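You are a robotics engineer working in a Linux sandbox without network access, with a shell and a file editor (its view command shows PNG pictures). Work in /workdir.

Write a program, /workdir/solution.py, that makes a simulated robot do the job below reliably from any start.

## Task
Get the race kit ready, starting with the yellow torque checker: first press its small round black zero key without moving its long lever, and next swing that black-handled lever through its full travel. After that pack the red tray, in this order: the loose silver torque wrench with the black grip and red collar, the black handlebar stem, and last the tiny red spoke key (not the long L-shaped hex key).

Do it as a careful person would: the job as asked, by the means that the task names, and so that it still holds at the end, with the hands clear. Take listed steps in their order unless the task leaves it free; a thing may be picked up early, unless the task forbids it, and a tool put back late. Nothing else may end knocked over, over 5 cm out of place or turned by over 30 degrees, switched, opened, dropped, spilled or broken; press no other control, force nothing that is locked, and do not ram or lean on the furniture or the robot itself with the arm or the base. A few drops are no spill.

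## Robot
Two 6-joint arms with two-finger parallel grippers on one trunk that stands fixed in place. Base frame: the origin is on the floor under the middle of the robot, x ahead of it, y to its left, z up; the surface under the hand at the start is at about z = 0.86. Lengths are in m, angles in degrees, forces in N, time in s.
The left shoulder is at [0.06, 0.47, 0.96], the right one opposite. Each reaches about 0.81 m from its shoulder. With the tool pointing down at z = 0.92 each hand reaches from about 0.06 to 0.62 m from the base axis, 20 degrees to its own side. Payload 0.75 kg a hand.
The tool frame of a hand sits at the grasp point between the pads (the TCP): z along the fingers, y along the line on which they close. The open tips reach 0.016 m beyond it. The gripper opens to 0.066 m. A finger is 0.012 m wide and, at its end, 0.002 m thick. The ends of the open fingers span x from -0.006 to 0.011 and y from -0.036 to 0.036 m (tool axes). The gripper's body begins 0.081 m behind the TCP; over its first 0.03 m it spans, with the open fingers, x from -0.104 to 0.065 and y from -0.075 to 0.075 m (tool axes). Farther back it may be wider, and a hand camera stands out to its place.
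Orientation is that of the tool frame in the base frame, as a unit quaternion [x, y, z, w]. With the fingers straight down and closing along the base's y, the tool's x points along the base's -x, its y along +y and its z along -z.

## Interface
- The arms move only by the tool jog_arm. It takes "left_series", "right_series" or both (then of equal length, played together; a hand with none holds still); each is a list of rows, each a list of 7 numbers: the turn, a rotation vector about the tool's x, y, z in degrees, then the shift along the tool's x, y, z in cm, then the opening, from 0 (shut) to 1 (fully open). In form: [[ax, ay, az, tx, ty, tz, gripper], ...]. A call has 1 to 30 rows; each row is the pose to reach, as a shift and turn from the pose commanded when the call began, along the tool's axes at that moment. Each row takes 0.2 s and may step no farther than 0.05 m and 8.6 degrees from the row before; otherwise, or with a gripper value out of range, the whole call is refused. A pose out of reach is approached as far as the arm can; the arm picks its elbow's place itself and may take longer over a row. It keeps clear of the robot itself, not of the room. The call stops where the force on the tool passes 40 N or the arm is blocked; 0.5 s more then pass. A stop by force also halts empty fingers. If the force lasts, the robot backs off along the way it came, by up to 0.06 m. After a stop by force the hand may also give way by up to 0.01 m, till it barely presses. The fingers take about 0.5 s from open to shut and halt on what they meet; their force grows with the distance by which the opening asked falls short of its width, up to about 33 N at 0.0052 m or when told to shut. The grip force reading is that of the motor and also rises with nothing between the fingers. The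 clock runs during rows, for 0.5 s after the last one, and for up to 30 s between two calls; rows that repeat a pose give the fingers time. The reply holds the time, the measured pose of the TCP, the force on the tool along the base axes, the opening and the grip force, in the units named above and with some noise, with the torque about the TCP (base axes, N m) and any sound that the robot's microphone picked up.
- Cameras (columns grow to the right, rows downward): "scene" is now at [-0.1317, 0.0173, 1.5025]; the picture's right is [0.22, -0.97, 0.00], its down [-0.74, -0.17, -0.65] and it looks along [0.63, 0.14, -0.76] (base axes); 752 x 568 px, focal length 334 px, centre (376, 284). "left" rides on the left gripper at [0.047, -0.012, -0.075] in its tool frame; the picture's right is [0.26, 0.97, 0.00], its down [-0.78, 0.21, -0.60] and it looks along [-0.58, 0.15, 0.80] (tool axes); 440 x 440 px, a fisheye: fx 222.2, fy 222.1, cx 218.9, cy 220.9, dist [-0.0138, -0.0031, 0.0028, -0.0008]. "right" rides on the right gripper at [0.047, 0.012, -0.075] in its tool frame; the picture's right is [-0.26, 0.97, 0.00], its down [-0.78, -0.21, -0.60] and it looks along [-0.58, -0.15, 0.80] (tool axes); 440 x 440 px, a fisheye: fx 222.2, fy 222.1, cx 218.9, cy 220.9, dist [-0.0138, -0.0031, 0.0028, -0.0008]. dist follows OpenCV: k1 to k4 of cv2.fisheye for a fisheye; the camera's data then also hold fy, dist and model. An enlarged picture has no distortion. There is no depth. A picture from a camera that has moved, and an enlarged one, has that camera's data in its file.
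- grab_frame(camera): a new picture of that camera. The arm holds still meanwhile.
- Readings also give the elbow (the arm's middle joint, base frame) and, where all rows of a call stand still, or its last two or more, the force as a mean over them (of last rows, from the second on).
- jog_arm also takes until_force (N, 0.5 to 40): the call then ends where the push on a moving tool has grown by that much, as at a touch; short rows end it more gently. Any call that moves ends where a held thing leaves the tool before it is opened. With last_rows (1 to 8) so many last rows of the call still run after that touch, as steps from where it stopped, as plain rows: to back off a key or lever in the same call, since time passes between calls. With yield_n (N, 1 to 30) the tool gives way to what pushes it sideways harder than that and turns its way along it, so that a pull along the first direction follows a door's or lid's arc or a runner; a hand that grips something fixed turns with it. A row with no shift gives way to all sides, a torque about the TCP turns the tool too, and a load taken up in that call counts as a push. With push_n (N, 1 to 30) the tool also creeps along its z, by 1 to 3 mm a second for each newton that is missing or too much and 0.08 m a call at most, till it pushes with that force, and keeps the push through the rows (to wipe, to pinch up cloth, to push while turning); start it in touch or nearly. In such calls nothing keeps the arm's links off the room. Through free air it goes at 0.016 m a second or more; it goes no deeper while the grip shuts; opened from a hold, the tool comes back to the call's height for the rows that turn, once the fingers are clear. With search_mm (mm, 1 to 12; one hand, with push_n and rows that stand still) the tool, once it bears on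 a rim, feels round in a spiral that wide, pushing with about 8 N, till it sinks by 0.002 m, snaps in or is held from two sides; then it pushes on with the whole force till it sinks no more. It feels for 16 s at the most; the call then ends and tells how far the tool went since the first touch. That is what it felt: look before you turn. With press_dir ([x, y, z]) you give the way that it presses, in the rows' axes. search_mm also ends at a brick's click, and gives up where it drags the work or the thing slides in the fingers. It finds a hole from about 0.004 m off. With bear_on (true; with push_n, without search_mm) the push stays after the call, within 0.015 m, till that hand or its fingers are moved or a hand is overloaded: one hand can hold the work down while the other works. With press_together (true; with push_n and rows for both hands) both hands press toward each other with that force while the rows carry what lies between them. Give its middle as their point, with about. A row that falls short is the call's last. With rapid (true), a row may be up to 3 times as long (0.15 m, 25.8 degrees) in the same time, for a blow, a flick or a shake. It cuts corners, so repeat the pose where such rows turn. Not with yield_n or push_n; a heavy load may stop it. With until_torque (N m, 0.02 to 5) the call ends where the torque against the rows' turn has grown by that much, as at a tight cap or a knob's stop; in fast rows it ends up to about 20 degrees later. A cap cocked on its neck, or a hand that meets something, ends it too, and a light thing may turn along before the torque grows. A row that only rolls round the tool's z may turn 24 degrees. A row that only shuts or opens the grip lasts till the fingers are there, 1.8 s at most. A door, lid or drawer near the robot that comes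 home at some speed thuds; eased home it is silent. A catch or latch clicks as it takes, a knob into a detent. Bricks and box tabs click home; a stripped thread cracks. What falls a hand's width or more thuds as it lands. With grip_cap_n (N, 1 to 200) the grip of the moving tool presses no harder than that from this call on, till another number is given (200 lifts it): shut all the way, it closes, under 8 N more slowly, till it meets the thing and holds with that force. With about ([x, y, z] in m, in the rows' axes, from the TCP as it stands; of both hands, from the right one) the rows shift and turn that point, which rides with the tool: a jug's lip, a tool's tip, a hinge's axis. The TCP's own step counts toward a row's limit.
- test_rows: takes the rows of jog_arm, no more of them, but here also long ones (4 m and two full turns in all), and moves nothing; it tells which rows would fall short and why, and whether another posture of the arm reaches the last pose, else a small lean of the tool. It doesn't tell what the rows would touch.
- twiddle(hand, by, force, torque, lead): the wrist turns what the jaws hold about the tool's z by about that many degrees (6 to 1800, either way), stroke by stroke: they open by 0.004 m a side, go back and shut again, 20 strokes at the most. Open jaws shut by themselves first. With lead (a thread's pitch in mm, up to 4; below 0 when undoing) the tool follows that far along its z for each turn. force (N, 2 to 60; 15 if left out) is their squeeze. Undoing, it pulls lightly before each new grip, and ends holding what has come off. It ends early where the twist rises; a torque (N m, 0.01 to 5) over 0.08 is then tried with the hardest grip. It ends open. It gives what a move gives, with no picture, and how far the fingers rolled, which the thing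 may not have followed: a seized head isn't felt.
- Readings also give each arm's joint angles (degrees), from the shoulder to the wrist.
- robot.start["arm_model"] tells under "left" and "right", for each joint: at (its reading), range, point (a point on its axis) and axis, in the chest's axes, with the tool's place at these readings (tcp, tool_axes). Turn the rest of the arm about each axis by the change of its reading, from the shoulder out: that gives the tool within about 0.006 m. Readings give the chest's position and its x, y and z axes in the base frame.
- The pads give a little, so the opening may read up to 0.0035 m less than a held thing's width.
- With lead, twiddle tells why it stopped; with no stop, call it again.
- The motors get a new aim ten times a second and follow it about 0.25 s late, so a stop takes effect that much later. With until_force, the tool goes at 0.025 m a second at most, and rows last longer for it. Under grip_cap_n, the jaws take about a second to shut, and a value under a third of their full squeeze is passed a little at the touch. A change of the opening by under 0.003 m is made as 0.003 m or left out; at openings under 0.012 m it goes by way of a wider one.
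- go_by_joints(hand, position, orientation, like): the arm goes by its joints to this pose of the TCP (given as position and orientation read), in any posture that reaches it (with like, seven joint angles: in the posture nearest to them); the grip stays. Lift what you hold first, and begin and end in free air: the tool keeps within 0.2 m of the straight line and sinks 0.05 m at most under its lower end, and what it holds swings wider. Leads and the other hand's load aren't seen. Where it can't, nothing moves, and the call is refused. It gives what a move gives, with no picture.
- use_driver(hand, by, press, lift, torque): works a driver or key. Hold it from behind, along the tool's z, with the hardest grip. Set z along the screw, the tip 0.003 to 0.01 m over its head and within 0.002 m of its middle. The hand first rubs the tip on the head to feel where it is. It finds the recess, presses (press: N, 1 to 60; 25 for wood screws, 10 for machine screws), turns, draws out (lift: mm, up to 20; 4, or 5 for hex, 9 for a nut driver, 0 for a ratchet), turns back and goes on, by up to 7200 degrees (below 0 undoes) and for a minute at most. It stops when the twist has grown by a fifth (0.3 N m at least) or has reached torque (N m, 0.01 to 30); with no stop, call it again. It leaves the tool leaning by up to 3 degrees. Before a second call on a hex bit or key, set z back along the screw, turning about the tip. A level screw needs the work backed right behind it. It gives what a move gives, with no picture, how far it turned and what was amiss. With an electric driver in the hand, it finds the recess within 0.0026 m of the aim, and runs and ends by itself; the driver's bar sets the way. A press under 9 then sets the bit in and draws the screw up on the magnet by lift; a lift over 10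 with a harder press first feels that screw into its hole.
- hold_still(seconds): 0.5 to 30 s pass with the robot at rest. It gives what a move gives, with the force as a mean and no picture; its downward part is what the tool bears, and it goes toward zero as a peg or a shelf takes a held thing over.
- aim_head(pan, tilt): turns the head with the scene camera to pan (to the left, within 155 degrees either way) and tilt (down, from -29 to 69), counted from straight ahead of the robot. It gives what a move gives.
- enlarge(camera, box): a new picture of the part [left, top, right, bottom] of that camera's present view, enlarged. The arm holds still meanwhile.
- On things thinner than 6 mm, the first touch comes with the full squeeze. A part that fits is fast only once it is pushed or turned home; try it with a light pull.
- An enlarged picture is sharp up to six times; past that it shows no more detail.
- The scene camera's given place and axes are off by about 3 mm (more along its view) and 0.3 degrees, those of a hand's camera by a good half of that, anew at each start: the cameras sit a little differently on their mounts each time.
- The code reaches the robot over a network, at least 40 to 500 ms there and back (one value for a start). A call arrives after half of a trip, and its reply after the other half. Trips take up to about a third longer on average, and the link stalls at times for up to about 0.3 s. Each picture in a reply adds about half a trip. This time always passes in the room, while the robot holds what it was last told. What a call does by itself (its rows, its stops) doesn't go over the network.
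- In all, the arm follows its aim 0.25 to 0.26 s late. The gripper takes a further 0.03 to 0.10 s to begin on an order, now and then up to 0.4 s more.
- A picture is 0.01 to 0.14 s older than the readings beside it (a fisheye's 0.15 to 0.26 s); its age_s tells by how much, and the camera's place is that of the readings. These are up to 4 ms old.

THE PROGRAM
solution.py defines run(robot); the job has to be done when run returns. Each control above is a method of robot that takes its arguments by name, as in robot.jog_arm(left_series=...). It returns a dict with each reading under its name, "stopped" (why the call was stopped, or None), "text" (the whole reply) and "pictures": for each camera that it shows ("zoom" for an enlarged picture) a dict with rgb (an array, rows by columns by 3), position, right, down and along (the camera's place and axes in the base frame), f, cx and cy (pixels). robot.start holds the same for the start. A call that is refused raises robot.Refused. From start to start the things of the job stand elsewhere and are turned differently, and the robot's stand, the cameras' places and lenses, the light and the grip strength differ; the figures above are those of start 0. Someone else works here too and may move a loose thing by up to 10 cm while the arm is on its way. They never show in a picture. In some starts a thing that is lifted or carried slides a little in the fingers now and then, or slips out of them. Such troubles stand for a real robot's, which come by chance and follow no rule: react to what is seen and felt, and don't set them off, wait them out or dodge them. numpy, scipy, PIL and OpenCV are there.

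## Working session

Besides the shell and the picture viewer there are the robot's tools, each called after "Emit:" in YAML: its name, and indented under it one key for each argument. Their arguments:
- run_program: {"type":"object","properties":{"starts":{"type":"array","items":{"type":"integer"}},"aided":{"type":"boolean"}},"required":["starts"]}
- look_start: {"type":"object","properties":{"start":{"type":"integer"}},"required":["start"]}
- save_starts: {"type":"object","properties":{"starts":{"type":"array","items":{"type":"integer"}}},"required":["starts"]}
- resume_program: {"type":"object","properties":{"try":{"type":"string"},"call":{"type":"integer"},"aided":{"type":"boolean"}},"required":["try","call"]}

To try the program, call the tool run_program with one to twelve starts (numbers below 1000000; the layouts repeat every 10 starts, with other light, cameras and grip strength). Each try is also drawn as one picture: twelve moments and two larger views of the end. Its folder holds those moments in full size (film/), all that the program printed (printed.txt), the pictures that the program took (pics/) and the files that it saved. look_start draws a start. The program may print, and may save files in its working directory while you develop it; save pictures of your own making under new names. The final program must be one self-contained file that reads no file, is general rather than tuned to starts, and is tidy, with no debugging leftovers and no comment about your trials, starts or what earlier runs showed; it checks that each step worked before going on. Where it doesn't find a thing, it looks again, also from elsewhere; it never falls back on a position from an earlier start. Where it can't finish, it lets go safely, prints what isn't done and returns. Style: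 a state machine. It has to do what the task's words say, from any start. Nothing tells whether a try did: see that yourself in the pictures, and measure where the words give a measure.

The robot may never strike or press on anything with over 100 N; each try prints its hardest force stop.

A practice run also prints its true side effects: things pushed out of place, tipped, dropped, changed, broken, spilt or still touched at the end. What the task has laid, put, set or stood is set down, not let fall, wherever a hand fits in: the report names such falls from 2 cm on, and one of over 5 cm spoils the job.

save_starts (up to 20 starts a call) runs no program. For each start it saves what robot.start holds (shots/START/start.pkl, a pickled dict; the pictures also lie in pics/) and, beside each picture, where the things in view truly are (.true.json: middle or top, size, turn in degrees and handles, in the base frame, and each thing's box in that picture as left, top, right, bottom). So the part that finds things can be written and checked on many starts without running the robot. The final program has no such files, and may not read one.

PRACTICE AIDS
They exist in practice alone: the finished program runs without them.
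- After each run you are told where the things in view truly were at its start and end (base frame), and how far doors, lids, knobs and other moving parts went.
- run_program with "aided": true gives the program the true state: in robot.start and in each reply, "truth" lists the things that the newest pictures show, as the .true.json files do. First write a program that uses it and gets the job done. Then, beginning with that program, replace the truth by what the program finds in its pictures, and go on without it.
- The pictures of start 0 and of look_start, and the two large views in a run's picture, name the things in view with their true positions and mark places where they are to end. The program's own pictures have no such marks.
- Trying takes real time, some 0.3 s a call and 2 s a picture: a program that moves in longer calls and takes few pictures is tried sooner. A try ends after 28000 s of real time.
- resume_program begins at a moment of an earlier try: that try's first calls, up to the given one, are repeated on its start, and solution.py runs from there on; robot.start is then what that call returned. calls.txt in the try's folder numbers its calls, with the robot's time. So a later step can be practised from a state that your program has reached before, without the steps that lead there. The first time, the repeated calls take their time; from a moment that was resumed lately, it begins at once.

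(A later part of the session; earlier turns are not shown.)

```bash
cd /workdir; cat src/30_things.py
```

```text
# ---------------------------------------------------------------- the things and how they are found

RED, BLACK, STEEL, YELLOW, ANY = range(5)


class Part:
    """A convex piece of a thing: a box, or a rod along its own z."""

    def __init__(self, colour, pose, half, is_rod):
        self.colour, self.pose, self.half, self.is_rod = colour, pose, np.array(half), is_rod
        if is_rod:
            ring = np.linspace(0, 2 * np.pi, 20, endpoint=False)
            unit = [(np.cos(a), np.sin(a), z) for z in (-1, 1) for a in ring]
        else:
            unit = [(x, y, z) for z in (-1, 1) for x in (-1, 1) for y in (-1, 1)]
        self.corners = apply(pose, np.array(unit) * self.half)

    def distance(self, points):
        """Signed distance of points given in the thing's frame."""
        local = np.abs((points - self.pose[:3, 3]) @ self.pose[:3, :3])
        beyond = local - self.half
        if self.is_rod:
            beyond = np.stack([np.hypot(local[..., 0], local[..., 1]) - self.half[0], beyond[..., 2]], -1)
        return np.linalg.norm(np.maximum(beyond, 0), axis=-1) + np.minimum(beyond.max(-1), 0)

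    def outline(self):
        """A sparse set of points on the surface, for clearance checks."""
        low, high = np.split(self.corners, 2)
        every = max(len(low) // 8, 1)
        shares = np.linspace(0, 1, int(np.ceil(self.half[2] / 0.015)) + 1)
        return np.vstack([(low + share * (high - low))[::every] for share in shares])


def box(colour, low, high):
    """Sizes of parts are given in mm."""
    low, high = np.array(low) / 1000, np.array(high) / 1000
    return Part(colour, frame((low + high) / 2), (high - low) / 2, False)


def rod(colour, start, end, radius):
    start, end = np.array(start) / 1000, np.array(end) / 1000
    length = np.linalg.norm(end - start)
    axes = Rotation.align_vectors([end - start], [UP])[0].as_matrix()
    return Part(colour, frame((start + end) / 2, axes), (radius / 1000, radius / 1000, length / 2), True)


class Shape:
    """The parts of a thing in its own frame, whose origin lies on what the thing rests on."""

    def __init__(self, name, parts):
        self.name, self.parts = name, parts
        self.colours = {part.colour for part in parts} - {ANY}
        self.corners = np.vstack([part.corners for part in parts])
        self.outline = np.vstack([part.outline() for part in parts])
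        self.middle = (self.corners.min(0) + self.corners.max(0)) / 2
        self.radius = np.linalg.norm((self.corners - self.middle)[:, :2], axis=1).max()

    def distance(self, points):
        return np.min([part.distance(points) for part in self.parts], 0)


TRAY_FLOOR = 0.004
ZERO_KEY = Shape("zero key", [rod(BLACK, (-55, -38, 60), (-55, -38, 70), 10.5)])
CHECKER = Shape("torque checker", [
    box(BLACK, (-115, -80, 0), (35, 80, 8)), box(YELLOW, (-94, -60, 8), (20, 60, 59)),
    box(ANY, (-79, -14, 59), (-50, 55, 60)), rod(ANY, (0, 0, 60), (0, 0, 94), 13.5),
    rod(ANY, (-55, -38, 59), (-55, -38, 61), 15)])
LEVER = Shape("lever", [rod(STEEL, (0, -13, 85), (0, -150, 85), 7.5), rod(BLACK, (0, -150, 85), (0, -250, 85), 12)])
CHECKER_AT_REST = Shape("torque checker", CHECKER.parts + ZERO_KEY.parts + LEVER.parts)
TRAY = Shape("red tray", [
    box(RED, (-150, -110, 0), (150, 110, 4)),
    box(RED, (-150, -110, 0), (150, -106, 50)), box(RED, (-150, 106, 0), (150, 110, 50)),
    box(RED, (-150, -110, 0), (-146, 110, 50)), box(RED, (146, -110, 0), (150, 110, 50))])
WRENCH = Shape("torque wrench", [
    rod(BLACK, (-129, 0, 12.5), (-40, 0, 12.5), 12.5), rod(RED, (-40, 0, 12.5), (-22, 0, 12.5), 11),
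    rod(STEEL, (-22, 0, 12.5), (100, 0, 12.5), 7.5), rod(STEEL, (113.5, 0, 0), (113.5, 0, 23), 15.5)])
STEM = Shape("stem", [
    rod(BLACK, (-56.5, 0, 0), (-56.5, 0, 40), 18), rod(BLACK, (-45, 0, 20), (45, 0, 20), 16),
    rod(BLACK, (52, -22, 20), (52, 22, 20), 20)])
SPOKE_KEY = Shape("spoke key", [rod(RED, (0, 0, 0), (0, 0, 12), 19)])


FINGER_TIP = 0.017
FINGER_MIDDLE = 0.002
FULL_GAP = 0.066
CAMERA_SEAT = np.array([0.047, 0.0, -0.075])


class Gripper:
    """The hand's convex pieces in the tool frame, for a given gap between the fingers."""

    def __init__(self, gap):
        half = gap * 500
        pieces = []
        for side in (1, -1):
            tip, wide, root = ([(2 + sx * x, side * (half + y), z) for sx, y in ((1, a), (1, b), (-1, b), (-1, a))]
                               for x, a, b, z in ((8, 0, 2, 17), (29, 6, 27, -50), (22, 7, 28, -74)))
            pieces += [(tip, wide, 12), (wide, root, 3)]
        for (x0, x1), (y0, y1), (z0, z1) in (((-20, 23), (-77, 77), (-72, -100)), ((-38, 32), (-77, 77), (-95, -108)),
                                             ((23, 66), (-25, 25), (-70, -97)), ((-105, -35), (-25, 25), (-98, -140)),
                                             ((-30, 30), (-30, 30), (-108, -220))):
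            ends = [[(x0, y, z0), (x1, y, z0), (x1, y, z1), (x0, y, z1)] for y in (y0, y1)]
            pieces.append((*ends, 14 if z0 == -72 else 4))
        self.parts = [SimpleNamespace(colour=ANY, corners=np.array(a + b) / 1000) for a, b, _ in pieces]
        self.clouds = [np.linspace(a, b, count).reshape(-1, 3) / 1000 for a, b, count in pieces]
        backs = [(cloud[1::4] + cloud[2::4]) / 2 for cloud in self.clouds[:4]]
        self.outline, self.body = np.vstack(self.clouds + backs), np.vstack(self.clouds[4:8])

    def leaves_free(self, camera, tool):
        """Mask of the part of its own camera's picture that the hand does not cover."""
        covered = np.zeros(camera.rgb.shape[:2], np.uint8)
        for cloud in self.clouds[:5]:
            rings = apply(tool, cloud).reshape(-1, 4, 3)
            points = np.linspace(rings, np.roll(rings, 1, axis=1), 5).reshape(-1, 3)
            for piece in np.array_split(points[np.argsort(points @ tool[:3, 1])], 3 if cloud is self.clouds[4] else 1):
                cv2.fillConvexPoly(covered, cv2.convexHull(camera.project(piece).astype(np.int32)), 1)
        rows, columns = np.indices(covered.shape)
        inside = np.hypot(columns - camera.centre[0], rows - camera.centre[1]) < camera.focal[0] * 1.02
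        return (inside & (cv2.dilate(covered, square(9)) == 0)).astype(np.float32)


def colour_layers(rgb):
    """For each colour, +1 where a pixel shows it and -1 where it does not."""
    def above(value, level, width):
        return np.clip((value - level) / width + 0.5, 0, 1)

    warm, yellow, light = tints(rgb)
    wood = (warm > 0.2) & (warm < 0.5) & (yellow > 0.28) & (yellow < 0.7) & (light > 3.9)
    light = light - (np.median(light[wood]) if wood.mean() > 0.03 else 4.6)
    red = above(warm - 0.5 * np.maximum(yellow - 0.4, 0), 0.85, 0.3) * above(light + warm, -0.3, 0.3)
    plain = above(-np.maximum(np.abs(warm - 0.05), 0.8 * np.abs(yellow - 0.06)), -0.2, 0.1)
    dark = above(-light, 0.7, 0.3) * above(-warm, -0.6, 0.2)
    gold = above(yellow, 0.9, 0.3) * (1 - red)
    untinted = above(-warm - yellow - 0.22 * light, -0.32, 0.35) * above(warm + yellow, -0.4, 0.2)
    black = untinted * (0.5 + 0.5 * above(-light, 0.35, 0.4))
    steel = np.maximum(plain * (1 - 0.5 * dark), 0.5 * dark * untinted)
    return 2 * np.stack([red, black, steel, gold], -1).astype(np.float32) - 1


class Sight:
    """What is seen from one eye: one picture, or several enlargements. free masks the usable
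    part of a picture; in_the_way lists the shapes and poses of arms in view."""

    def __init__(self, cameras, free=None, in_the_way=()):
        self.cameras, self.eye, self.in_the_way = cameras, cameras[0].eye, list(in_the_way)
        self.colours = [colour_layers(camera.rgb) for camera in cameras]
        self.free = [np.ones(c.rgb.shape[:2], np.float32) if free is None else free for c in cameras]

    def sample(self, layers, points):
        """One layer per camera merged at a grid of points, and the mask of the points in view."""
        merged, seen = 0, np.zeros(points.shape[:2], bool)
        for camera, layer, free in zip(self.cameras, layers, self.free):
            values, inside = camera.sample([layer, free], points)
            new = (inside > 0.99) & ~seen
            merged, seen = merged + values * (new[..., None] if values.ndim == 3 else new), seen | new
        return merged, seen


class View:
    """A sight laid out on a level plane, with what other known things hide or account for blanked."""

    def __init__(self, sight, middle, half, cell, others):
        self.eye, self.cell = sight.eye, cell
        self.origin = np.array(middle) - np.r_[np.broadcast_to(half, 2), 0]
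        x, y = (np.arange(0, 2 * h, cell) for h in np.broadcast_to(half, 2))
        self.points = self.origin + np.stack(np.broadcast_arrays(x[:, None], y[None, :], 0.0), -1)
        self.colours, self.open = sight.sample(sight.colours, self.points)
        self.gains = np.moveaxis(self.colours, -1, 0).copy()
        self.taken = np.zeros(self.gains.shape, bool)
        mirroring = np.minimum(-self.gains[RED], np.maximum(-self.gains[BLACK], 0))
        for shape, pose in others + sight.in_the_way:
            for part in shape.parts:
                corners = apply(pose, part.corners)
                like = self.mask(corners, 0.0015)
                self.taken[slice(None) if part.colour == ANY else part.colour] |= like
                if shape is TRAY:
                    self.gains[STEEL][like] = mirroring[like]
                if corners[:, 2].max() > middle[2] + 0.002:
                    corners[:, 2] = np.maximum(corners[:, 2], middle[2])
                    self.open &= ~self.mask(corners, 0.001)
        self.gains[self.taken] = np.minimum(self.gains[self.taken], 0)
        self.gains *= self.open

    def cells(self, points):
        """Where points appear, as columns and rows in sixteenths of a cell."""
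        rays = points - self.eye
        flat = self.eye[:2] + rays[:, :2] * ((self.origin[2] - self.eye[2]) / np.minimum(rays[:, 2:], -0.01))
        return np.round((flat - self.origin[:2])[:, ::-1] / self.cell * 16).astype(np.int32)

    def grown(self, mask, distance):
        return cv2.dilate(mask.astype(np.uint8), square(2 * int(round(distance / self.cell)) + 1)) > 0

    def mask(self, corners, grow):
        out = np.zeros(self.open.shape, np.uint8)
        cv2.fillConvexPoly(out, cv2.convexHull(self.cells(corners)), 1, shift=4)
        return self.grown(out, grow)

    def paint(self, shape, pose):
        """The thing's colours as they would appear, counted from 1."""
        out = np.zeros(self.open.shape, np.uint8)
        cells = np.split(self.cells(apply(pose, shape.corners)), np.cumsum([len(part.corners) for part in shape.parts]))
        layers = list(zip(shape.parts, cells))
        if shape is WRENCH:
            eye = spot(inverse(pose), self.eye)
            layers.sort(key=lambda layer: layer[0].half[2] - abs(layer[0].pose[0, 3] - eye[0]))
        for part, corners in layers:
            cv2.fillConvexPoly(out, cv2.convexHull(corners), part.colour + 1, shift=4)
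        return out

    def gain(self, shape, pose):
        painted = self.paint(shape, pose)
        return sum(float(self.gains[c][painted == c + 1].sum()) for c in shape.colours)

    def quality(self, shape, pose):
        """How well the thing's colours fill its outline and end there (1 at best), and the share in view."""
        painted = self.paint(shape, pose)
        fills, spills = [], []
        for colour in shape.colours:
            inside, gain = painted == colour + 1, self.gains[colour]
            telling = inside & self.open & ~self.taken[colour]
            rim = self.grown(inside, 0.007) & ~self.grown(painted, 0.002)
            if telling.sum() > max(0.00006 / self.cell ** 2, 0.3 * (inside & self.open).sum()):
                fills.append((gain[telling].mean() + 1) / 2)
                spills.append((gain[rim] > 0.3).mean() if rim.any() else 0)
        if not fills:
            return 0.0, 0.0
        return (np.mean(fills) + min(fills)) / 2 - np.mean(spills), self.open[painted > 0].mean()


class Match(NamedTuple):
    """Where a thing is seen, how well it fits there and which share of it is in view."""

    pose: np.ndarray
    quality: float
    share: float

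    def merit(self):
        return self.quality * min(1.0, self.share / 0.45)


def climb(score, count, step=4.0, least=0.3):
    """Pattern search for the best of count values, starting from zeros."""
    units = np.eye(count)
    moves = [s * u for u in units for s in (1, -1)]
    pairs = [s * units[i] + t * units[j] for i in range(count) for j in range(i) for s in (0.7, -0.7) for t in (0.7, -0.7)]
    values = np.zeros(count)
    best = score(values)
    while step >= least:
        for choices in (moves, pairs):
            before = best
            for move in choices:
                while (trial := score(values + step * move)) > best:
                    values, best = values + step * move, trial
            if best > before:
                break
        else:
            step /= 2
    return values


def fit(shape, pose, sights, others, freedom=(0, 1, 5), pivot=None):
    """Adjust a thing's pose to what is seen. freedom names the shifts (0 to 2) and turns (3 to 5)
    allowed, along the axes of pivot."""
    middle = spot(pose, shape.middle)
    pivot = frame(middle) if pivot is None else pivot
    cell = float(np.clip(shape.radius / 110, 0.0004, 0.0012))
    views = [View(sight, middle, 1.15 * shape.radius + 0.03, cell, others) for sight in sights]
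    units = np.eye(6)[list(freedom)] * np.r_[[0.001] * 3, [0.0015 / shape.radius * (shape is not SPOKE_KEY)] * 3]
    relative = inverse(pivot) @ pose

    def placed(values):
        change = values @ units
        return pivot @ frame(change[:3], rot(change[3:])) @ relative

    def score(values):
        trial = placed(values)
        return sum(view.gain(shape, trial) for view in views) - 1e-6 / cell ** 2 * (values ** 2).sum() / 4

    pose = placed(climb(score, len(freedom)))
    quality, share = np.array([view.quality(shape, pose) for view in views]).T
    return Match(pose, quality @ share / (share.sum() + 1e-9), share.max())


def find(shape, sight, others, middle, half):
    """The best match of a thing lying within half the sides of a rectangle round a point of the bench."""
    cell = float(np.clip(shape.radius / 25, 0.002, 0.006))
    middle = np.r_[middle[:2], BENCH + shape.middle[2]]
    view = View(sight, middle, np.add(half, shape.radius), cell, others)
    stencil = View(sight, middle, cell * np.ceil((shape.radius + 0.04) / cell), cell, [])
    anchor = (int(round((middle[0] - stencil.origin[0]) / cell)),) * 2
    best, best_yaw = np.full(view.open.shape, -np.inf, np.float32), np.zeros(view.open.shape)
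    for yaw in [0.0] if shape is SPOKE_KEY else np.linspace(0, 2 * np.pi, 60, endpoint=False):
        turned = about(2, yaw)
        painted = stencil.paint(shape, frame(middle - turned @ shape.middle, turned))
        rim = stencil.grown(painted, 3 * cell) & ~stencil.grown(painted, cell)
        score = 0
        for colour in shape.colours:
            inside = painted == colour + 1
            near = rim & stencil.grown(inside, 3 * cell)
            kernel = inside / max(inside.sum(), 1) - 0.5 * near / max(near.sum(), 1)
            score = score + cv2.filter2D(view.gains[colour], -1, kernel.astype(np.float32), anchor=anchor)
        best_yaw[score > best] = yaw
        best = np.maximum(best, score)
    best[(np.abs(view.points[..., :2] - middle[:2]) > half).any(-1)] = -np.inf
    matches = []
    for _ in range(4):
        at = np.unravel_index(best.argmax(), best.shape)
        for yaw in (best_yaw[at], best_yaw[at] + np.pi) if shape is STEM else (best_yaw[at],):
            turned = about(2, yaw)
            matches.append(fit(shape, frame(view.points[at] - turned @ shape.middle, turned), [sight], others))
        if max(map(Match.merit, matches)) > 0.75:
            break
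        best[np.linalg.norm(view.points - view.points[at], axis=-1) < 0.04] = -np.inf
    return max(matches, key=Match.merit)


def find_slit(sight, others, floor, half):
    """The best match of the spoke key within half the sides of a rectangle round a pose on its floor,
    told by the dark slit across its top. That gives its heading, and shows even against the red tray."""
    top, cell = 2 * SPOKE_KEY.middle[2] * UP, 0.0007
    view = View(sight, floor[:3, 3] + top, np.abs(floor[:2, :2]) @ np.broadcast_to(half, 2) + 0.035, cell, others)
    shade = sight.sample([np.log(blur(c.rgb[..., 0].astype(np.float32), 0.6) + 6) for c in sight.cameras], view.points)[0]
    red = cv2.morphologyEx(view.colours[..., RED] * view.open, cv2.MORPH_CLOSE, square(11)) > 0.3
    groove = np.clip(cv2.morphologyEx(shade, cv2.MORPH_BLACKHAT, square(11)) / 0.2, 0, 1) * (red & view.open)
    x, y = np.mgrid[-48:49, -48:49] * cell
    out = np.hypot(x, y)

    def mean(layer, mask):
        return cv2.filter2D(layer.astype(np.float32), -1, (mask / mask.sum()).astype(np.float32))

    hole, inside = mean(groove, out < 0.002), mean(red, out < 0.017)
    allowed = (np.abs(apply(inverse(floor), view.points)[..., :2]) <= half).all(-1)
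    matches = []
    for yaw in rad(np.arange(0, 180, 6)):
        across, along = np.abs(x * np.cos(yaw) + y * np.sin(yaw)), y * np.cos(yaw) - x * np.sin(yaw)
        line = (across < 0.0009) & (out > 0.004) & (out < 0.017)
        halves = [mean(groove, line & (side * along > 0)) for side in (1, -1)]
        around = ((across > 0.004) & (out < 0.015)) / 4 + ((across < 0.002) & (out > 0.023) & (out < 0.033))
        score = np.where(allowed, (np.minimum(*halves) + hole) / 2 - mean(groove, around) - 2 * (1 - inside), -np.inf)
        at = np.unravel_index(score.argmax(), score.shape)
        matches.append(Match(frame(view.points[at] - top, about(2, yaw)), max(float(score[at]), 0.0), 1.0))
    return max(matches, key=Match.merit)
```

```bash
cd /workdir; cat src/40_plan.py; cat dev/devtools.py dev/s.sh
```

```text
# ---------------------------------------------------------------- planning

HOVER = 0.075
TIP_GAP = 0.0025
BEHIND_CHECKER = Shape("back of the bench", [box(ANY, (105, -100, 0), (300, 600, 40)), box(ANY, (165, -100, 0), (300, 600, 200))])
FAR_CORNERS = Shape("far corners", [box(ANY, (470, 450, 80), (800, 700, 300)), box(ANY, (470, -700, 80), (800, -450, 300))])


class Item(NamedTuple):
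    """How a thing is handled."""

    shape: Shape
    holds: tuple      # where along it the pads may take it, best first
    height: float     # how high above its floor they take it
    core: tuple       # half the sides of the piece that comes between them
    flat: bool        # whether that piece has flat sides, which turn to meet the pads
    sides: tuple      # headings of the hand that are square to it, in degrees
    skews: tuple      # turns of the hand away from these
    roll: float       # the most that the hand may lean across it
    openings: tuple   # jaw openings for taking it
    release: float    # jaw opening for leaving it
    bite: tuple       # how far the tips should reach past its middle, and how far they must
    spare: float      # nearer to full stretch than this, the loaded arm's friction trips the force stop

    @property
    def width(self):
        return 2 * self.core[1]


ITEMS = [
    Item(WRENCH, holds=(0.0, 0.01, -0.008, 0.02), height=0.0125, core=(0.008, 0.0075, 0.0), flat=False,
         sides=(0, 180), skews=(0,), roll=20, openings=(0.046, 0.034), release=0.034, bite=(0.008, 0.004), spare=0.050),
    Item(STEM, holds=(0.004, -0.004, -0.012, 0.012, 0.019), height=0.020, core=(0.008, 0.016, 0.016), flat=True,
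         sides=(0, 180), skews=(0, 8, -8), roll=36, openings=(0.064, 0.057, 0.050, 0.044), release=0.048,
         bite=(0.009, 0.002), spare=0.026),
    Item(SPOKE_KEY, holds=(0.0,), height=0.009, core=(0.019, 0.014, 0.006), flat=True,
         sides=(0, 90, 180, 270), skews=(0, 9, -9, 18, -18, 26, -26), roll=6, openings=(0.062, 0.052), release=0.052,
         bite=(0.005, 0.001), spare=0.024),
]


def cells_of(points):
    cells = np.round((points[..., :2] - GRID_ORIGIN) / CELL).astype(int)
    return np.clip(cells[..., 0], 0, GRID_SIZE[0] - 1), np.clip(cells[..., 1], 0, GRID_SIZE[1] - 1)


def over_tray(tray, points, margin=0.0):
    local = (points - tray[:3, 3]) @ tray[:3, :3]
    return (np.abs(local[..., :2]) < TRAY.parts[0].half[:2] - margin).all(-1)


def floor_heights(grain_map, tray, points):
    """The height of the bench, cloth or tray floor under points."""
    heights = BENCH + 0.003 * grain_map.cloth[cells_of(points)]
    return heights if tray is None else np.where(over_tray(tray, points), BENCH + TRAY_FLOOR, heights)


class Space:
    """How much room there is around the known things, what lies underneath, and where the bench is bare."""

    STEP = 0.0025
    FAR = 0.045
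    CORNER = np.r_[GRID_ORIGIN, BENCH]

    def __init__(self, things, grain_map, eye):
        self.tray = dict(things).get(TRAY)
        self.room = np.full(np.round(np.r_[np.array(GRID_SIZE) * CELL, 0.17] / self.STEP).astype(int), self.FAR, np.float16)
        kept_clear = [(FAR_CORNERS, lying(0, 0, 0))] + [(BEHIND_CHECKER, pose) for shape, pose in things if shape is CHECKER_AT_REST]
        for shape, pose in things + kept_clear:
            for part in shape.parts[shape is TRAY:]:
                self._carve(part, pose)
        self.grain_map, self.eye = grain_map, eye

    def _carve(self, part, pose):
        corners = (apply(pose, part.corners) - self.CORNER) / self.STEP
        low = np.clip(corners.min(0) - self.FAR / self.STEP, 0, self.room.shape).astype(int)
        high = np.clip(corners.max(0) + self.FAR / self.STEP + 1, 0, self.room.shape).astype(int)
        block = tuple(slice(a, b) for a, b in zip(low, high))
        points = np.moveaxis(np.mgrid[block], 0, -1) * self.STEP + self.CORNER
        self.room[block] = np.minimum(self.room[block], part.distance((points - pose[:3, 3]) @ pose[:3, :3]))

    def clearance(self, points):
        cells = np.clip(((points - self.CORNER) / self.STEP + 0.5).astype(np.int32), 0, np.array(self.room.shape) - 1)
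        return self.room[cells[..., 0], cells[..., 1], cells[..., 2]].astype(float)

    def floor(self, points):
        return floor_heights(self.grain_map, self.tray, points)

    def swept(self, poses, outline, ways):
        """The least clearance of an outline carried from each pose along its way out."""
        points = apply(poses, outline)
        return np.min([self.clearance(points + share * ways[..., None, :]).min(-1) for share in (0, 0.2, 0.45, 0.7, 1)], 0)

    def elbow_room(self, shapes):
        """Distance over the bench to anything that is not bare, counting the given things as gone."""
        bare = self.grain_map.bare.astype(np.uint8)
        for shape, pose in shapes:
            for part in shape.parts:
                rays = apply(pose, part.corners) - self.eye
                flat = self.eye + rays * (BENCH - self.eye[2]) / rays[:, 2:]
                hull = cv2.convexHull(np.stack(cells_of(flat)[::-1], -1).astype(np.int32))
                cv2.fillConvexPoly(bare, hull, 1)
                cv2.polylines(bare, [hull], True, 1, 14)
        bare = cv2.morphologyEx(bare, cv2.MORPH_CLOSE, square(9))
        front = np.argmax(bare[:, 320:920].mean(1) > 0.4)
        bare[:front + 30] = 0
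        return cv2.distanceTransform(bare, cv2.DIST_L2, 3) * CELL


def shortfall(value, wanted, scale, least):
    """The cost of having less of something than wanted; infinite below the least that will do."""
    return np.where(value < least, np.inf, (np.maximum(wanted - value, 0) / scale) ** 2)


def stretch_cost(item, spare):
    return shortfall(spare, item.spare + 0.035, 0.03, 0.008) + shortfall(spare, item.spare, 0.005, 0)


def tightness_cost(clearance):
    return shortfall(clearance, 0.013, 0.005, 0.0012) + shortfall(clearance, 0.006, 0.0015, 0)


def combinations(*choices):
    return [grid.ravel() for grid in np.meshgrid(*(np.array(list(c), float) for c in choices), indexing="ij")]


def grasps(item, pose, arm, space):
    """The ways for one arm to take a thing: tool poses, grips (tool poses in the frame of the thing
    once it is held), ways in and out, jaw openings and costs."""
    side, skew, pitch, roll, hold, opening = combinations(
        item.sides, item.skews, range(-44, 45, 4), np.linspace(-1, 1, 19) * item.roll, item.holds, item.openings)
    turned = pointing_down(rad(side + skew), rad(pitch), rad(roll))
    axes = pose[:3, :3] @ turned
    point = apply(pose, np.stack(np.broadcast_arrays(hold, 0, item.height), -1))
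    floor = np.max([space.floor(point + share * axes[..., 1] * opening[:, None]) for share in (0.5, 0, -0.5)], 0)
    dip = 0.007 * np.abs(axes[:, 2, 0]) + (opening / 2 + 0.002) * np.abs(axes[:, 2, 1])
    bite = np.minimum((point[:, 2] - dip - floor - TIP_GAP) / -axes[:, 2, 2], FINGER_TIP)

    def around(middle, tool_axes):
        return frame(middle - FINGER_MIDDLE * tool_axes[..., 0] + (bite - FINGER_TIP)[:, None] * tool_axes[..., 2], tool_axes)

    tools = around(point, axes)
    grips = around(apply(inverse(pose), point), pointing_down(rad(side), rad(pitch)) if item.flat else turned)
    ways_in = HOVER * axes[..., 2] / axes[:, 2:, 2]
    cost = ((pitch / 28) ** 2 + 0.2 * (pitch < 0) + 2 * (roll / item.roll) ** 2 + 2 * (skew / max(*item.skews, 1)) ** 2
            + ((hold - item.holds[0]) / 0.014) ** 2 + shortfall(bite, item.bite[0], 0.003, item.bite[1])
            + shortfall(opening / 2 - np.abs(turned[..., 1]) @ item.core, 0.013, 0.004, 0.003)
            + stretch_cost(item, arm.linkage.spare(tools))
            + shortfall(arm.linkage.spare(shifted(tools, ways_in)), 0, 1, 0.008))
    for gap in item.openings:
        some, hand = np.isfinite(cost) & (opening == gap), Gripper(gap)
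        if some.any():
            body = apply(tools[some], hand.body)
            cost[some] += tightness_cost(np.min([space.swept(tools[some], hand.outline, ways_in[some]),
                                                 item.shape.distance(apply(inverse(pose), body)).min(-1) - 0.004,
                                                 body[..., 2].min(-1) - BENCH - 0.008], 0))
    best = np.argsort(cost)[:min(np.isfinite(cost).sum(), 900)]
    tools, ways_in, along = tools[best], ways_in[best], pose[:3, 0]
    ways_out = np.array([HOVER * UP + 0 * ways_in, HOVER * UP + np.outer(ways_in @ along, along),
                         (HOVER * UP + ways_in) / 2, ways_in])
    leaving = np.array([0.3 * k + stretch_cost(item, arm.linkage.spare(shifted(tools, ways)) + 0.004) / 2
                        + tightness_cost(np.minimum(space.swept(tools, Gripper(item.width).outline, ways),
                                                    space.swept(pose, item.shape.outline, ways) + 0.003) + 0.006)
                        for k, ways in enumerate(ways_out)]).reshape(len(ways_out), -1)
    return SimpleNamespace(tools=tools, grips=grips[best], openings=opening[best], costs=cost[best] + leaving.min(0),
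                           ways_in=ways_in, ways_out=ways_out[leaving.argmin(0), np.arange(len(best))])


def tray_spots(item, space):
    """Poses of a thing on the tray's floor and their costs. With things still to come, the corner
    that the far arm can reach is left free."""
    turns = (0, 3, -3, 180, 183, 177) if item.shape is WRENCH else range(0, 360, 15)
    step = 0.008 if item.shape is WRENCH else 0.016
    x, y, yaw = combinations(np.arange(-8, 9) * step, np.arange(-11, 12) * step, turns)
    poses = space.tray @ lying(x, y, rad(yaw), TRAY_FLOOR)
    poses = poses[over_tray(space.tray, apply(poses, item.shape.outline), 0.006).all(-1)]
    room = space.swept(poses, item.shape.outline, HOVER * UP)
    cost = shortfall(room, 0.024, 0.007, 0.004)
    if item is not ITEMS[-1]:
        distance = np.linalg.norm(poses[:, :2, 3] - [0.06, -0.47 * np.sign(space.tray[1, 3])], axis=1)
        cost += (distance.max() - distance) / 0.08
    return poses[np.isfinite(cost)], cost[np.isfinite(cost)]


def bench_spots(item, pose, space, taker):
    """Poses on the bare bench where a thing can be left for the other arm, and their costs."""
    x, y, yaw = combinations(np.arange(0.22, 0.56, 0.015), np.arange(-0.24, 0.25, 0.015), range(0, 360, 15))
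    poses = lying(x, y, rad(yaw))
    points = apply(poses, item.shape.outline)
    room = space.elbow_room([(item.shape, pose)])[cells_of(points)].min(-1)
    keep = room > 0.004
    poses, points, room = poses[keep], points[keep], room[keep]
    floors = space.floor(points)
    poses[:, 2, 3] = floors.mean(-1)
    cost = shortfall(room, 0.02, 0.012, 0) + 0.5 * (floors.mean(-1) > BENCH + 0.001)
    if item.shape is SPOKE_KEY:
        cost += 2 * (np.ptp(floors, axis=-1) > 0)
    yaw, pitch = combinations(item.sides, range(0, 43, 7))
    tools = poses[:, None] @ frame([0, 0, item.height + 0.008], pointing_down(rad(yaw), rad(pitch)))
    onward = (pitch / 28) ** 2 + stretch_cost(item, taker.linkage.spare(tools) - 0.01)
    chosen = tools[np.arange(len(poses)), onward.argmin(1)]
    cost += onward.min(1) + tightness_cost(space.swept(chosen, Gripper(item.openings[0]).outline, HOVER * UP))
    return poses[np.isfinite(cost)], cost[np.isfinite(cost)]


def best_setting(item, arm, grips, grip_costs, spots, spot_costs, space):
    """The cheapest pairing of a grip (tool pose in the thing's frame) with a spot: cost and both indices."""
    linkage, best = arm.linkage, (np.inf, 0, 0)
    if not len(grips) or not len(spots):
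        return best
    wrists = apply(spots, grips[:, :3, 3] - linkage.hand * grips[:, :3, 2]) + HOVER * UP - linkage.shoulder
    bound = (spot_costs[:, None] + grip_costs
             + stretch_cost(item, linkage.upper + linkage.fore - np.linalg.norm(wrists, axis=-1))).ravel()
    order = np.argsort(bound)[:min(np.isfinite(bound).sum(), 12000)]
    outline = Gripper(item.release).outline
    for batch in np.array_split(order, max(len(order) // 400, 1)):
        if not len(batch) or bound[batch[0]] >= best[0]:
            break
        spot_index, grip_index = np.divmod(batch, len(grips))
        tools = spots[spot_index] @ grips[grip_index]
        usable = (tools[:, 2, 2] < -0.6) & (linkage.spare(tools) > 0) & (linkage.spare(shifted(tools, HOVER * UP)) > 0)
        cost = np.where(usable, bound[batch], np.inf) + tightness_cost(space.swept(tools, outline, HOVER * UP) - 0.003)
        k = cost.argmin()
        best = min(best, (cost[k], grip_index[k], spot_index[k]))
    return best


def likeness(poses, others):
    """For each pose, how closely it repeats any of the others: 1 for each that is the same."""
    apart = np.linalg.norm(poses[:, None, :3] - np.reshape(others, (-1, 4, 4))[:, :3], axis=2) @ [2.0, 2.0, 0.0, 30.0]
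    return np.exp(-apart).sum(1)


def plan_move(item, pose, arms, space, failed, relay_cost=3.0):
    """The cheapest way to bring a thing to the tray, or to a spot from where the other arm can.
    Tool poses like those that have failed cost extra."""
    in_tray, plans = tray_spots(item, space), []
    options = {arm: grasps(item, pose, arm, space) for arm in arms}

    def consider(arm, spots, extra, relay):
        each = options[arm]
        cost, grip, place = best_setting(item, arm, each.grips, each.costs + 4 * likeness(each.tools, failed), *spots, space)
        if np.isfinite(cost):
            plans.append(SimpleNamespace(
                cost=cost + extra, arm=arm, relay=relay, tool=each.tools[grip], grip=each.grips[grip],
                way_in=each.ways_in[grip], way_out=each.ways_out[grip], opening=each.openings[grip],
                spots=spots, goal=spots[0][place], blocked=[], inspections=0))

    if len(in_tray[0]):
        for arm in arms:
            consider(arm, in_tray, 0.0, False)
        taker = max(arms, key=lambda arm: arm.side * space.tray[1, 3])
        giver = next(arm for arm in arms if arm is not taker)
        if min([plan.cost for plan in plans], default=np.inf) > relay_cost + in_tray[1].min():
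            consider(giver, bench_spots(item, pose, space, taker), relay_cost + in_tray[1].min(), True)
    return min(plans, key=lambda plan: plan.cost, default=None)


def plan_goal(item, plan, held, space):
    """Where to set a thing down, given how it now sits in the hand: the planned spot unless that has become worse."""
    spots, costs = plan.spots if plan.relay else tray_spots(item, space)
    costs = costs - 2 * likeness(spots, [plan.goal]) + 12 * likeness(spots, plan.blocked)
    cost, _, place = best_setting(item, plan.arm, inverse(held)[None], np.zeros(1), spots, costs, space)
    return spots[place] if np.isfinite(cost) else None


def route(linkage, start, end, outline, space, least_rise):
    """The lowest arc between two tool poses on which an outline keeps clear, even where the arm sags."""
    choices = []
    for rise in least_rise + np.array([0.0, 0.015, 0.03, 0.045, 0.06, 0.08, 0.11]):
        path = linkage.arc(start, end, rise)
        points = apply(path[::2], outline)
        away = np.minimum(*(np.linalg.norm(points - points[k], axis=-1).max(-1) for k in (0, -1)))
        points[..., 2] -= np.minimum(away / 3, 0.015)[:, None]
        room = np.minimum(space.clearance(points), points[..., 2] - BENCH - 0.03).min(-1)
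        lack = np.max(np.minimum(0.016, min(room[0], room[-1]) - 0.003 + away / 4) - room)
        choices.append((max(lack, 0), rise, path))
        if lack <= 0:
            break
    return min(choices, key=lambda choice: choice[:2])[2]


def facing(arm, x, y, z, pitch, turn=0.0):
    """Tool poses that head away from an arm's shoulder, then turned about the upright."""
    shoulder = arm.linkage.shoulder
    axes = pointing_down(np.arctan2(y - shoulder[1], x - shoulder[0]) + turn, pitch)
    return frame(np.stack(np.broadcast_arrays(x, y, z), -1), axes)


def vantage_points(arm, grain_map):
    """Poses, well apart, from which the hand camera sees much of the bench's grain."""
    x, y = combinations(np.arange(0.26, 0.35, 0.02), arm.side * np.arange(-0.06, 0.43, 0.02))
    worth = cv2.blur(grain_map.trust, (200, 200))[cells_of(np.stack([x, y], -1))]
    for turn in rad(arm.side * np.array([35, 0, -50, 20, -20, 50])):
        poses = facing(arm, x, y, BENCH + 0.17, rad(18), turn)
        best = np.where(arm.linkage.spare(poses) > 0.04, worth, -1).argmax()
        worth = worth * (1 - 0.7 * np.exp(-np.hypot(x - x[best], y - y[best]) / 0.15))
        yield poses[best]


import pickle, sys, time, traceback
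np.set_printoptions(suppress=True,linewidth=250,precision=1)
LOG=[]
import re
def note(*a): LOG.append(re.sub(r' +',' ',' '.join(str(x) for x in a)).replace('[ ','[').replace(' ]',']').replace('/follow','').replace('torque ',''))
class Rec:
    """dev only: records every call"""
    def __init__(s,robot): s.robot=robot; s.start=robot.start; s.Refused=robot.Refused; s.log=[]; s.tag=None; s.truth={}; s.clock=0
    def __getattr__(s,n):
        def f(**k):
            r=getattr(s.robot,n)(**k); s.log.append((n,s.tag,k,r,None)); s.clock=r.get('clock',s.clock)
            for t in r.get('truth',[]): s.truth[t['name']]=t
            return r
        return f
    def save(s):
        for n,t,k,r,_ in s.log:
            for p in r.get('pictures',{}).values():
                if not isinstance(p['rgb'],bytes): p['rgb']=cv2.imencode('.webp',p['rgb'],[cv2.IMWRITE_WEBP_QUALITY,101])[1].tobytes() if 0 else None
        pickle.dump((s.start,s.log),open('log.pkl','wb')); open('log.txt','w').write('\n'.join(LOG)+'\n')
REC=None
def where(d=2):
    f=sys._getframe(d); out=[]
    while f and f.f_code.co_name not in('run',):
        if not f.f_code.co_name.startswith(('<','_w')): out.append(f.f_code.co_name)
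        f=f.f_back
    return '/'.join(out[::-1])
def _wrap_play(orig):
    def _wplay(a,commands,**o):
        goal=commands[-1]; p0=a.pose; ok=orig(a,commands,**o); r=a.reply; l=offset(goal,a.read); p=a.pose
        now={n.split()[-1]:t['now'] for n,t in ((t['name'],t) for t in r.get('truth',[])) if t.get('now')}
        note('#%d t%.0f'%(len(REC.log),r['clock']),where(),a.hand[0],'n%d'%len(commands),'pos',p[:3,3]*1e3,'lag',l[:3]*1e3,'F',a.force,'gap %.1f'%(a.gap*1e3),'spare %.0f'%(a.linkage.joints(a.read)[1]*1e3),'' if ok else 'STOP '+str(r['stopped'] or [k for k in r if 'reach' in k])[:110],r.get('heard',''),now or '')
        return ok
    return _wplay
Arm._play=_wrap_play(Arm._play)
def _wrap_follow(orig):
    def _wfollow(a,path,relax=False):
        ok=orig(a,path,relax); e=offset(path[-1],a.pose); note(LOG.pop().replace(' lag ',' err %s lag '%(e[:3]*1e3))); return ok
    return _wfollow
Arm.follow=_wrap_follow(Arm.follow)
def _wrap_place(orig):
    def _wplace(c,camera,read,free,gm):
        b=c.true(read); ok=orig(c,camera,read,free,gm); d=offset(b,c.true(read))
        note('#%d   look'%len(REC.log),'matched' if ok else 'NO MATCH','shift',d[:3]*1e3,np.degrees(d[3:])); return ok
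    return _wplace
Calibration.place=_wrap_place(Calibration.place)
NAMES={'torque wrench':'torque wrench','stem':'stem','spoke key':'spoke key','red tray':'red race tray'}
def tell(kind,shape,before,res):
    p,q,v=res; t=REC.truth.get(NAMES.get(shape.name)); s=''
    if t: s='truth err %s yaw %s tilt %s'%((spot(p,shape.middle)-t['centre'])*1e3,t.get('yaw'),t.get('tilt'))
    d='' if before is None else 'moved %s %s'%(offset(before,p)[:3]*1e3,np.degrees(offset(before,p)[3:]))
    note('#%d   %s'%(len(REC.log),kind),shape.name,p[:3,3]*1e3,'yaw %.1f tilt %.1f q%.2f v%.2f'%(np.degrees(heading(p)),np.degrees(np.arccos(min(p[2,2],1))),q,v),d,s)
_fit,_find=fit,find
def fit(shape,pose,*a,**k):
    r=_fit(shape,pose,*a,**k)
    if 'find' not in where(): tell('fit',shape,pose,r)
    return r
def find(shape,*a,**k):
    r=_find(shape,*a,**k); tell('find',shape,None,r); return r
_find_slit=find_slit
def find_slit(*a,**k):
    r=_find_slit(*a,**k); tell('slit',SPOKE_KEY,None,r); return r
_plan_goal=plan_goal
def plan_goal(item,plan,held,sp):
    g=_plan_goal(item,plan,held,sp); t=REC and REC.truth.get(NAMES[item.shape.name])
    note('#%d   goal'%len(REC.log),None if g is None else ((g[:2,3]*1e3).round(),'%.0f'%np.degrees(heading(g))),'held',held[:3,3]*1e3,'true in hand',t and spot(inverse(plan.arm.pose),t['centre'])*1e3); return g
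_plan_move=plan_move
def plan_move(item,pose,arms,sp,*a,**k):
    pl=_plan_move(item,pose,arms,sp,*a,**k)
    if pl is None: note('NO PLAN'); return pl
    a=pl.arm; t=pl.tool; put=pl.goal@pl.grip
    note('#%d PLAN'%len(REC.log) if REC else '',item.shape.name,a.hand,'relay' if pl.relay else 'tray','cost %.1f'%pl.cost,'tilt%.0f roll%.0f'%(np.degrees(np.arccos(min(1,-t[2,2]))),np.degrees(np.arcsin(t[2,1]))),'open %.0f'%(pl.opening*1e3),'spare %.0f/%.0f -> %.0f/%.0f'%tuple(1e3*a.linkage.spare(x) for x in(t,shifted(t,pl.way_out),put,shifted(put,HOVER*UP))),'room %.0f'%(1e3*sp.swept(t,Gripper(pl.opening).outline,pl.way_in)),'goal',(pl.goal[:2,3]*1e3).round(),'%.0f'%np.degrees(heading(pl.goal)),'tcp',(pl.grip[:3,3]*1e3).round())
    return pl
_print=print
def print(*a,**k):
    if REC: note('PRINT',*a)
    _print(*a,**k)
def overlay(cam,things,rgb=None,sc=1):
    im=cv2.resize(cam.rgb if rgb is None else rgb,None,fx=sc,fy=sc,interpolation=cv2.INTER_CUBIC)
    for shape,pose in things:
        for part in shape.parts:
            P=apply(pose,part.corners); r=P-cam.eye; f=(r[:,:2]/-np.minimum(r[:,2:],-.005)).astype(np.float32); h=cv2.convexHull(f,returnPoints=False)[:,0]
            Q=np.vstack([np.linspace(P[a],P[b],8) for a,b in zip(h,np.roll(h,-1))])
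            if ((Q-cam.eye)@cam.pose[:3,2]).min()<=0 and cam.fisheye is None: continue
            cv2.polylines(im,[np.round(((np.clip(cam.project(Q),-5000,5000)+.5)*sc-.5)*16).astype(np.int32)],True,(0,255,0),1,cv2.LINE_AA,4)
    return im
def savergb(f,im): cv2.imwrite(f,np.ascontiguousarray(im[...,::-1]))
_run=run
def run(robot):
    global REC
    REC=Rec(robot); t0=time.process_time()
    try: _run(REC)
    except Exception: note(traceback.format_exc()); print(traceback.format_exc()[-600:])
    finally: note('cpu %.0f'%(time.process_time()-t0)); REC.save()
#!/bin/sh
# short summary of runs
for r in /workdir/runs/$1*; do echo "== $(basename $r)"; grep -h "PLAN\|PRINT\|STOP\|NO MATCH\|Traceback" $r/log.txt | sed 's/ pos .*gap/ gap/;s/ goal .*//;s/{.*//;s/stopped in //;s/the force on the tool passed its limit at//;s/(the readings.*//;s/; the commanded.*//' | cut -c1-130 | head -${2:-30}; done
```

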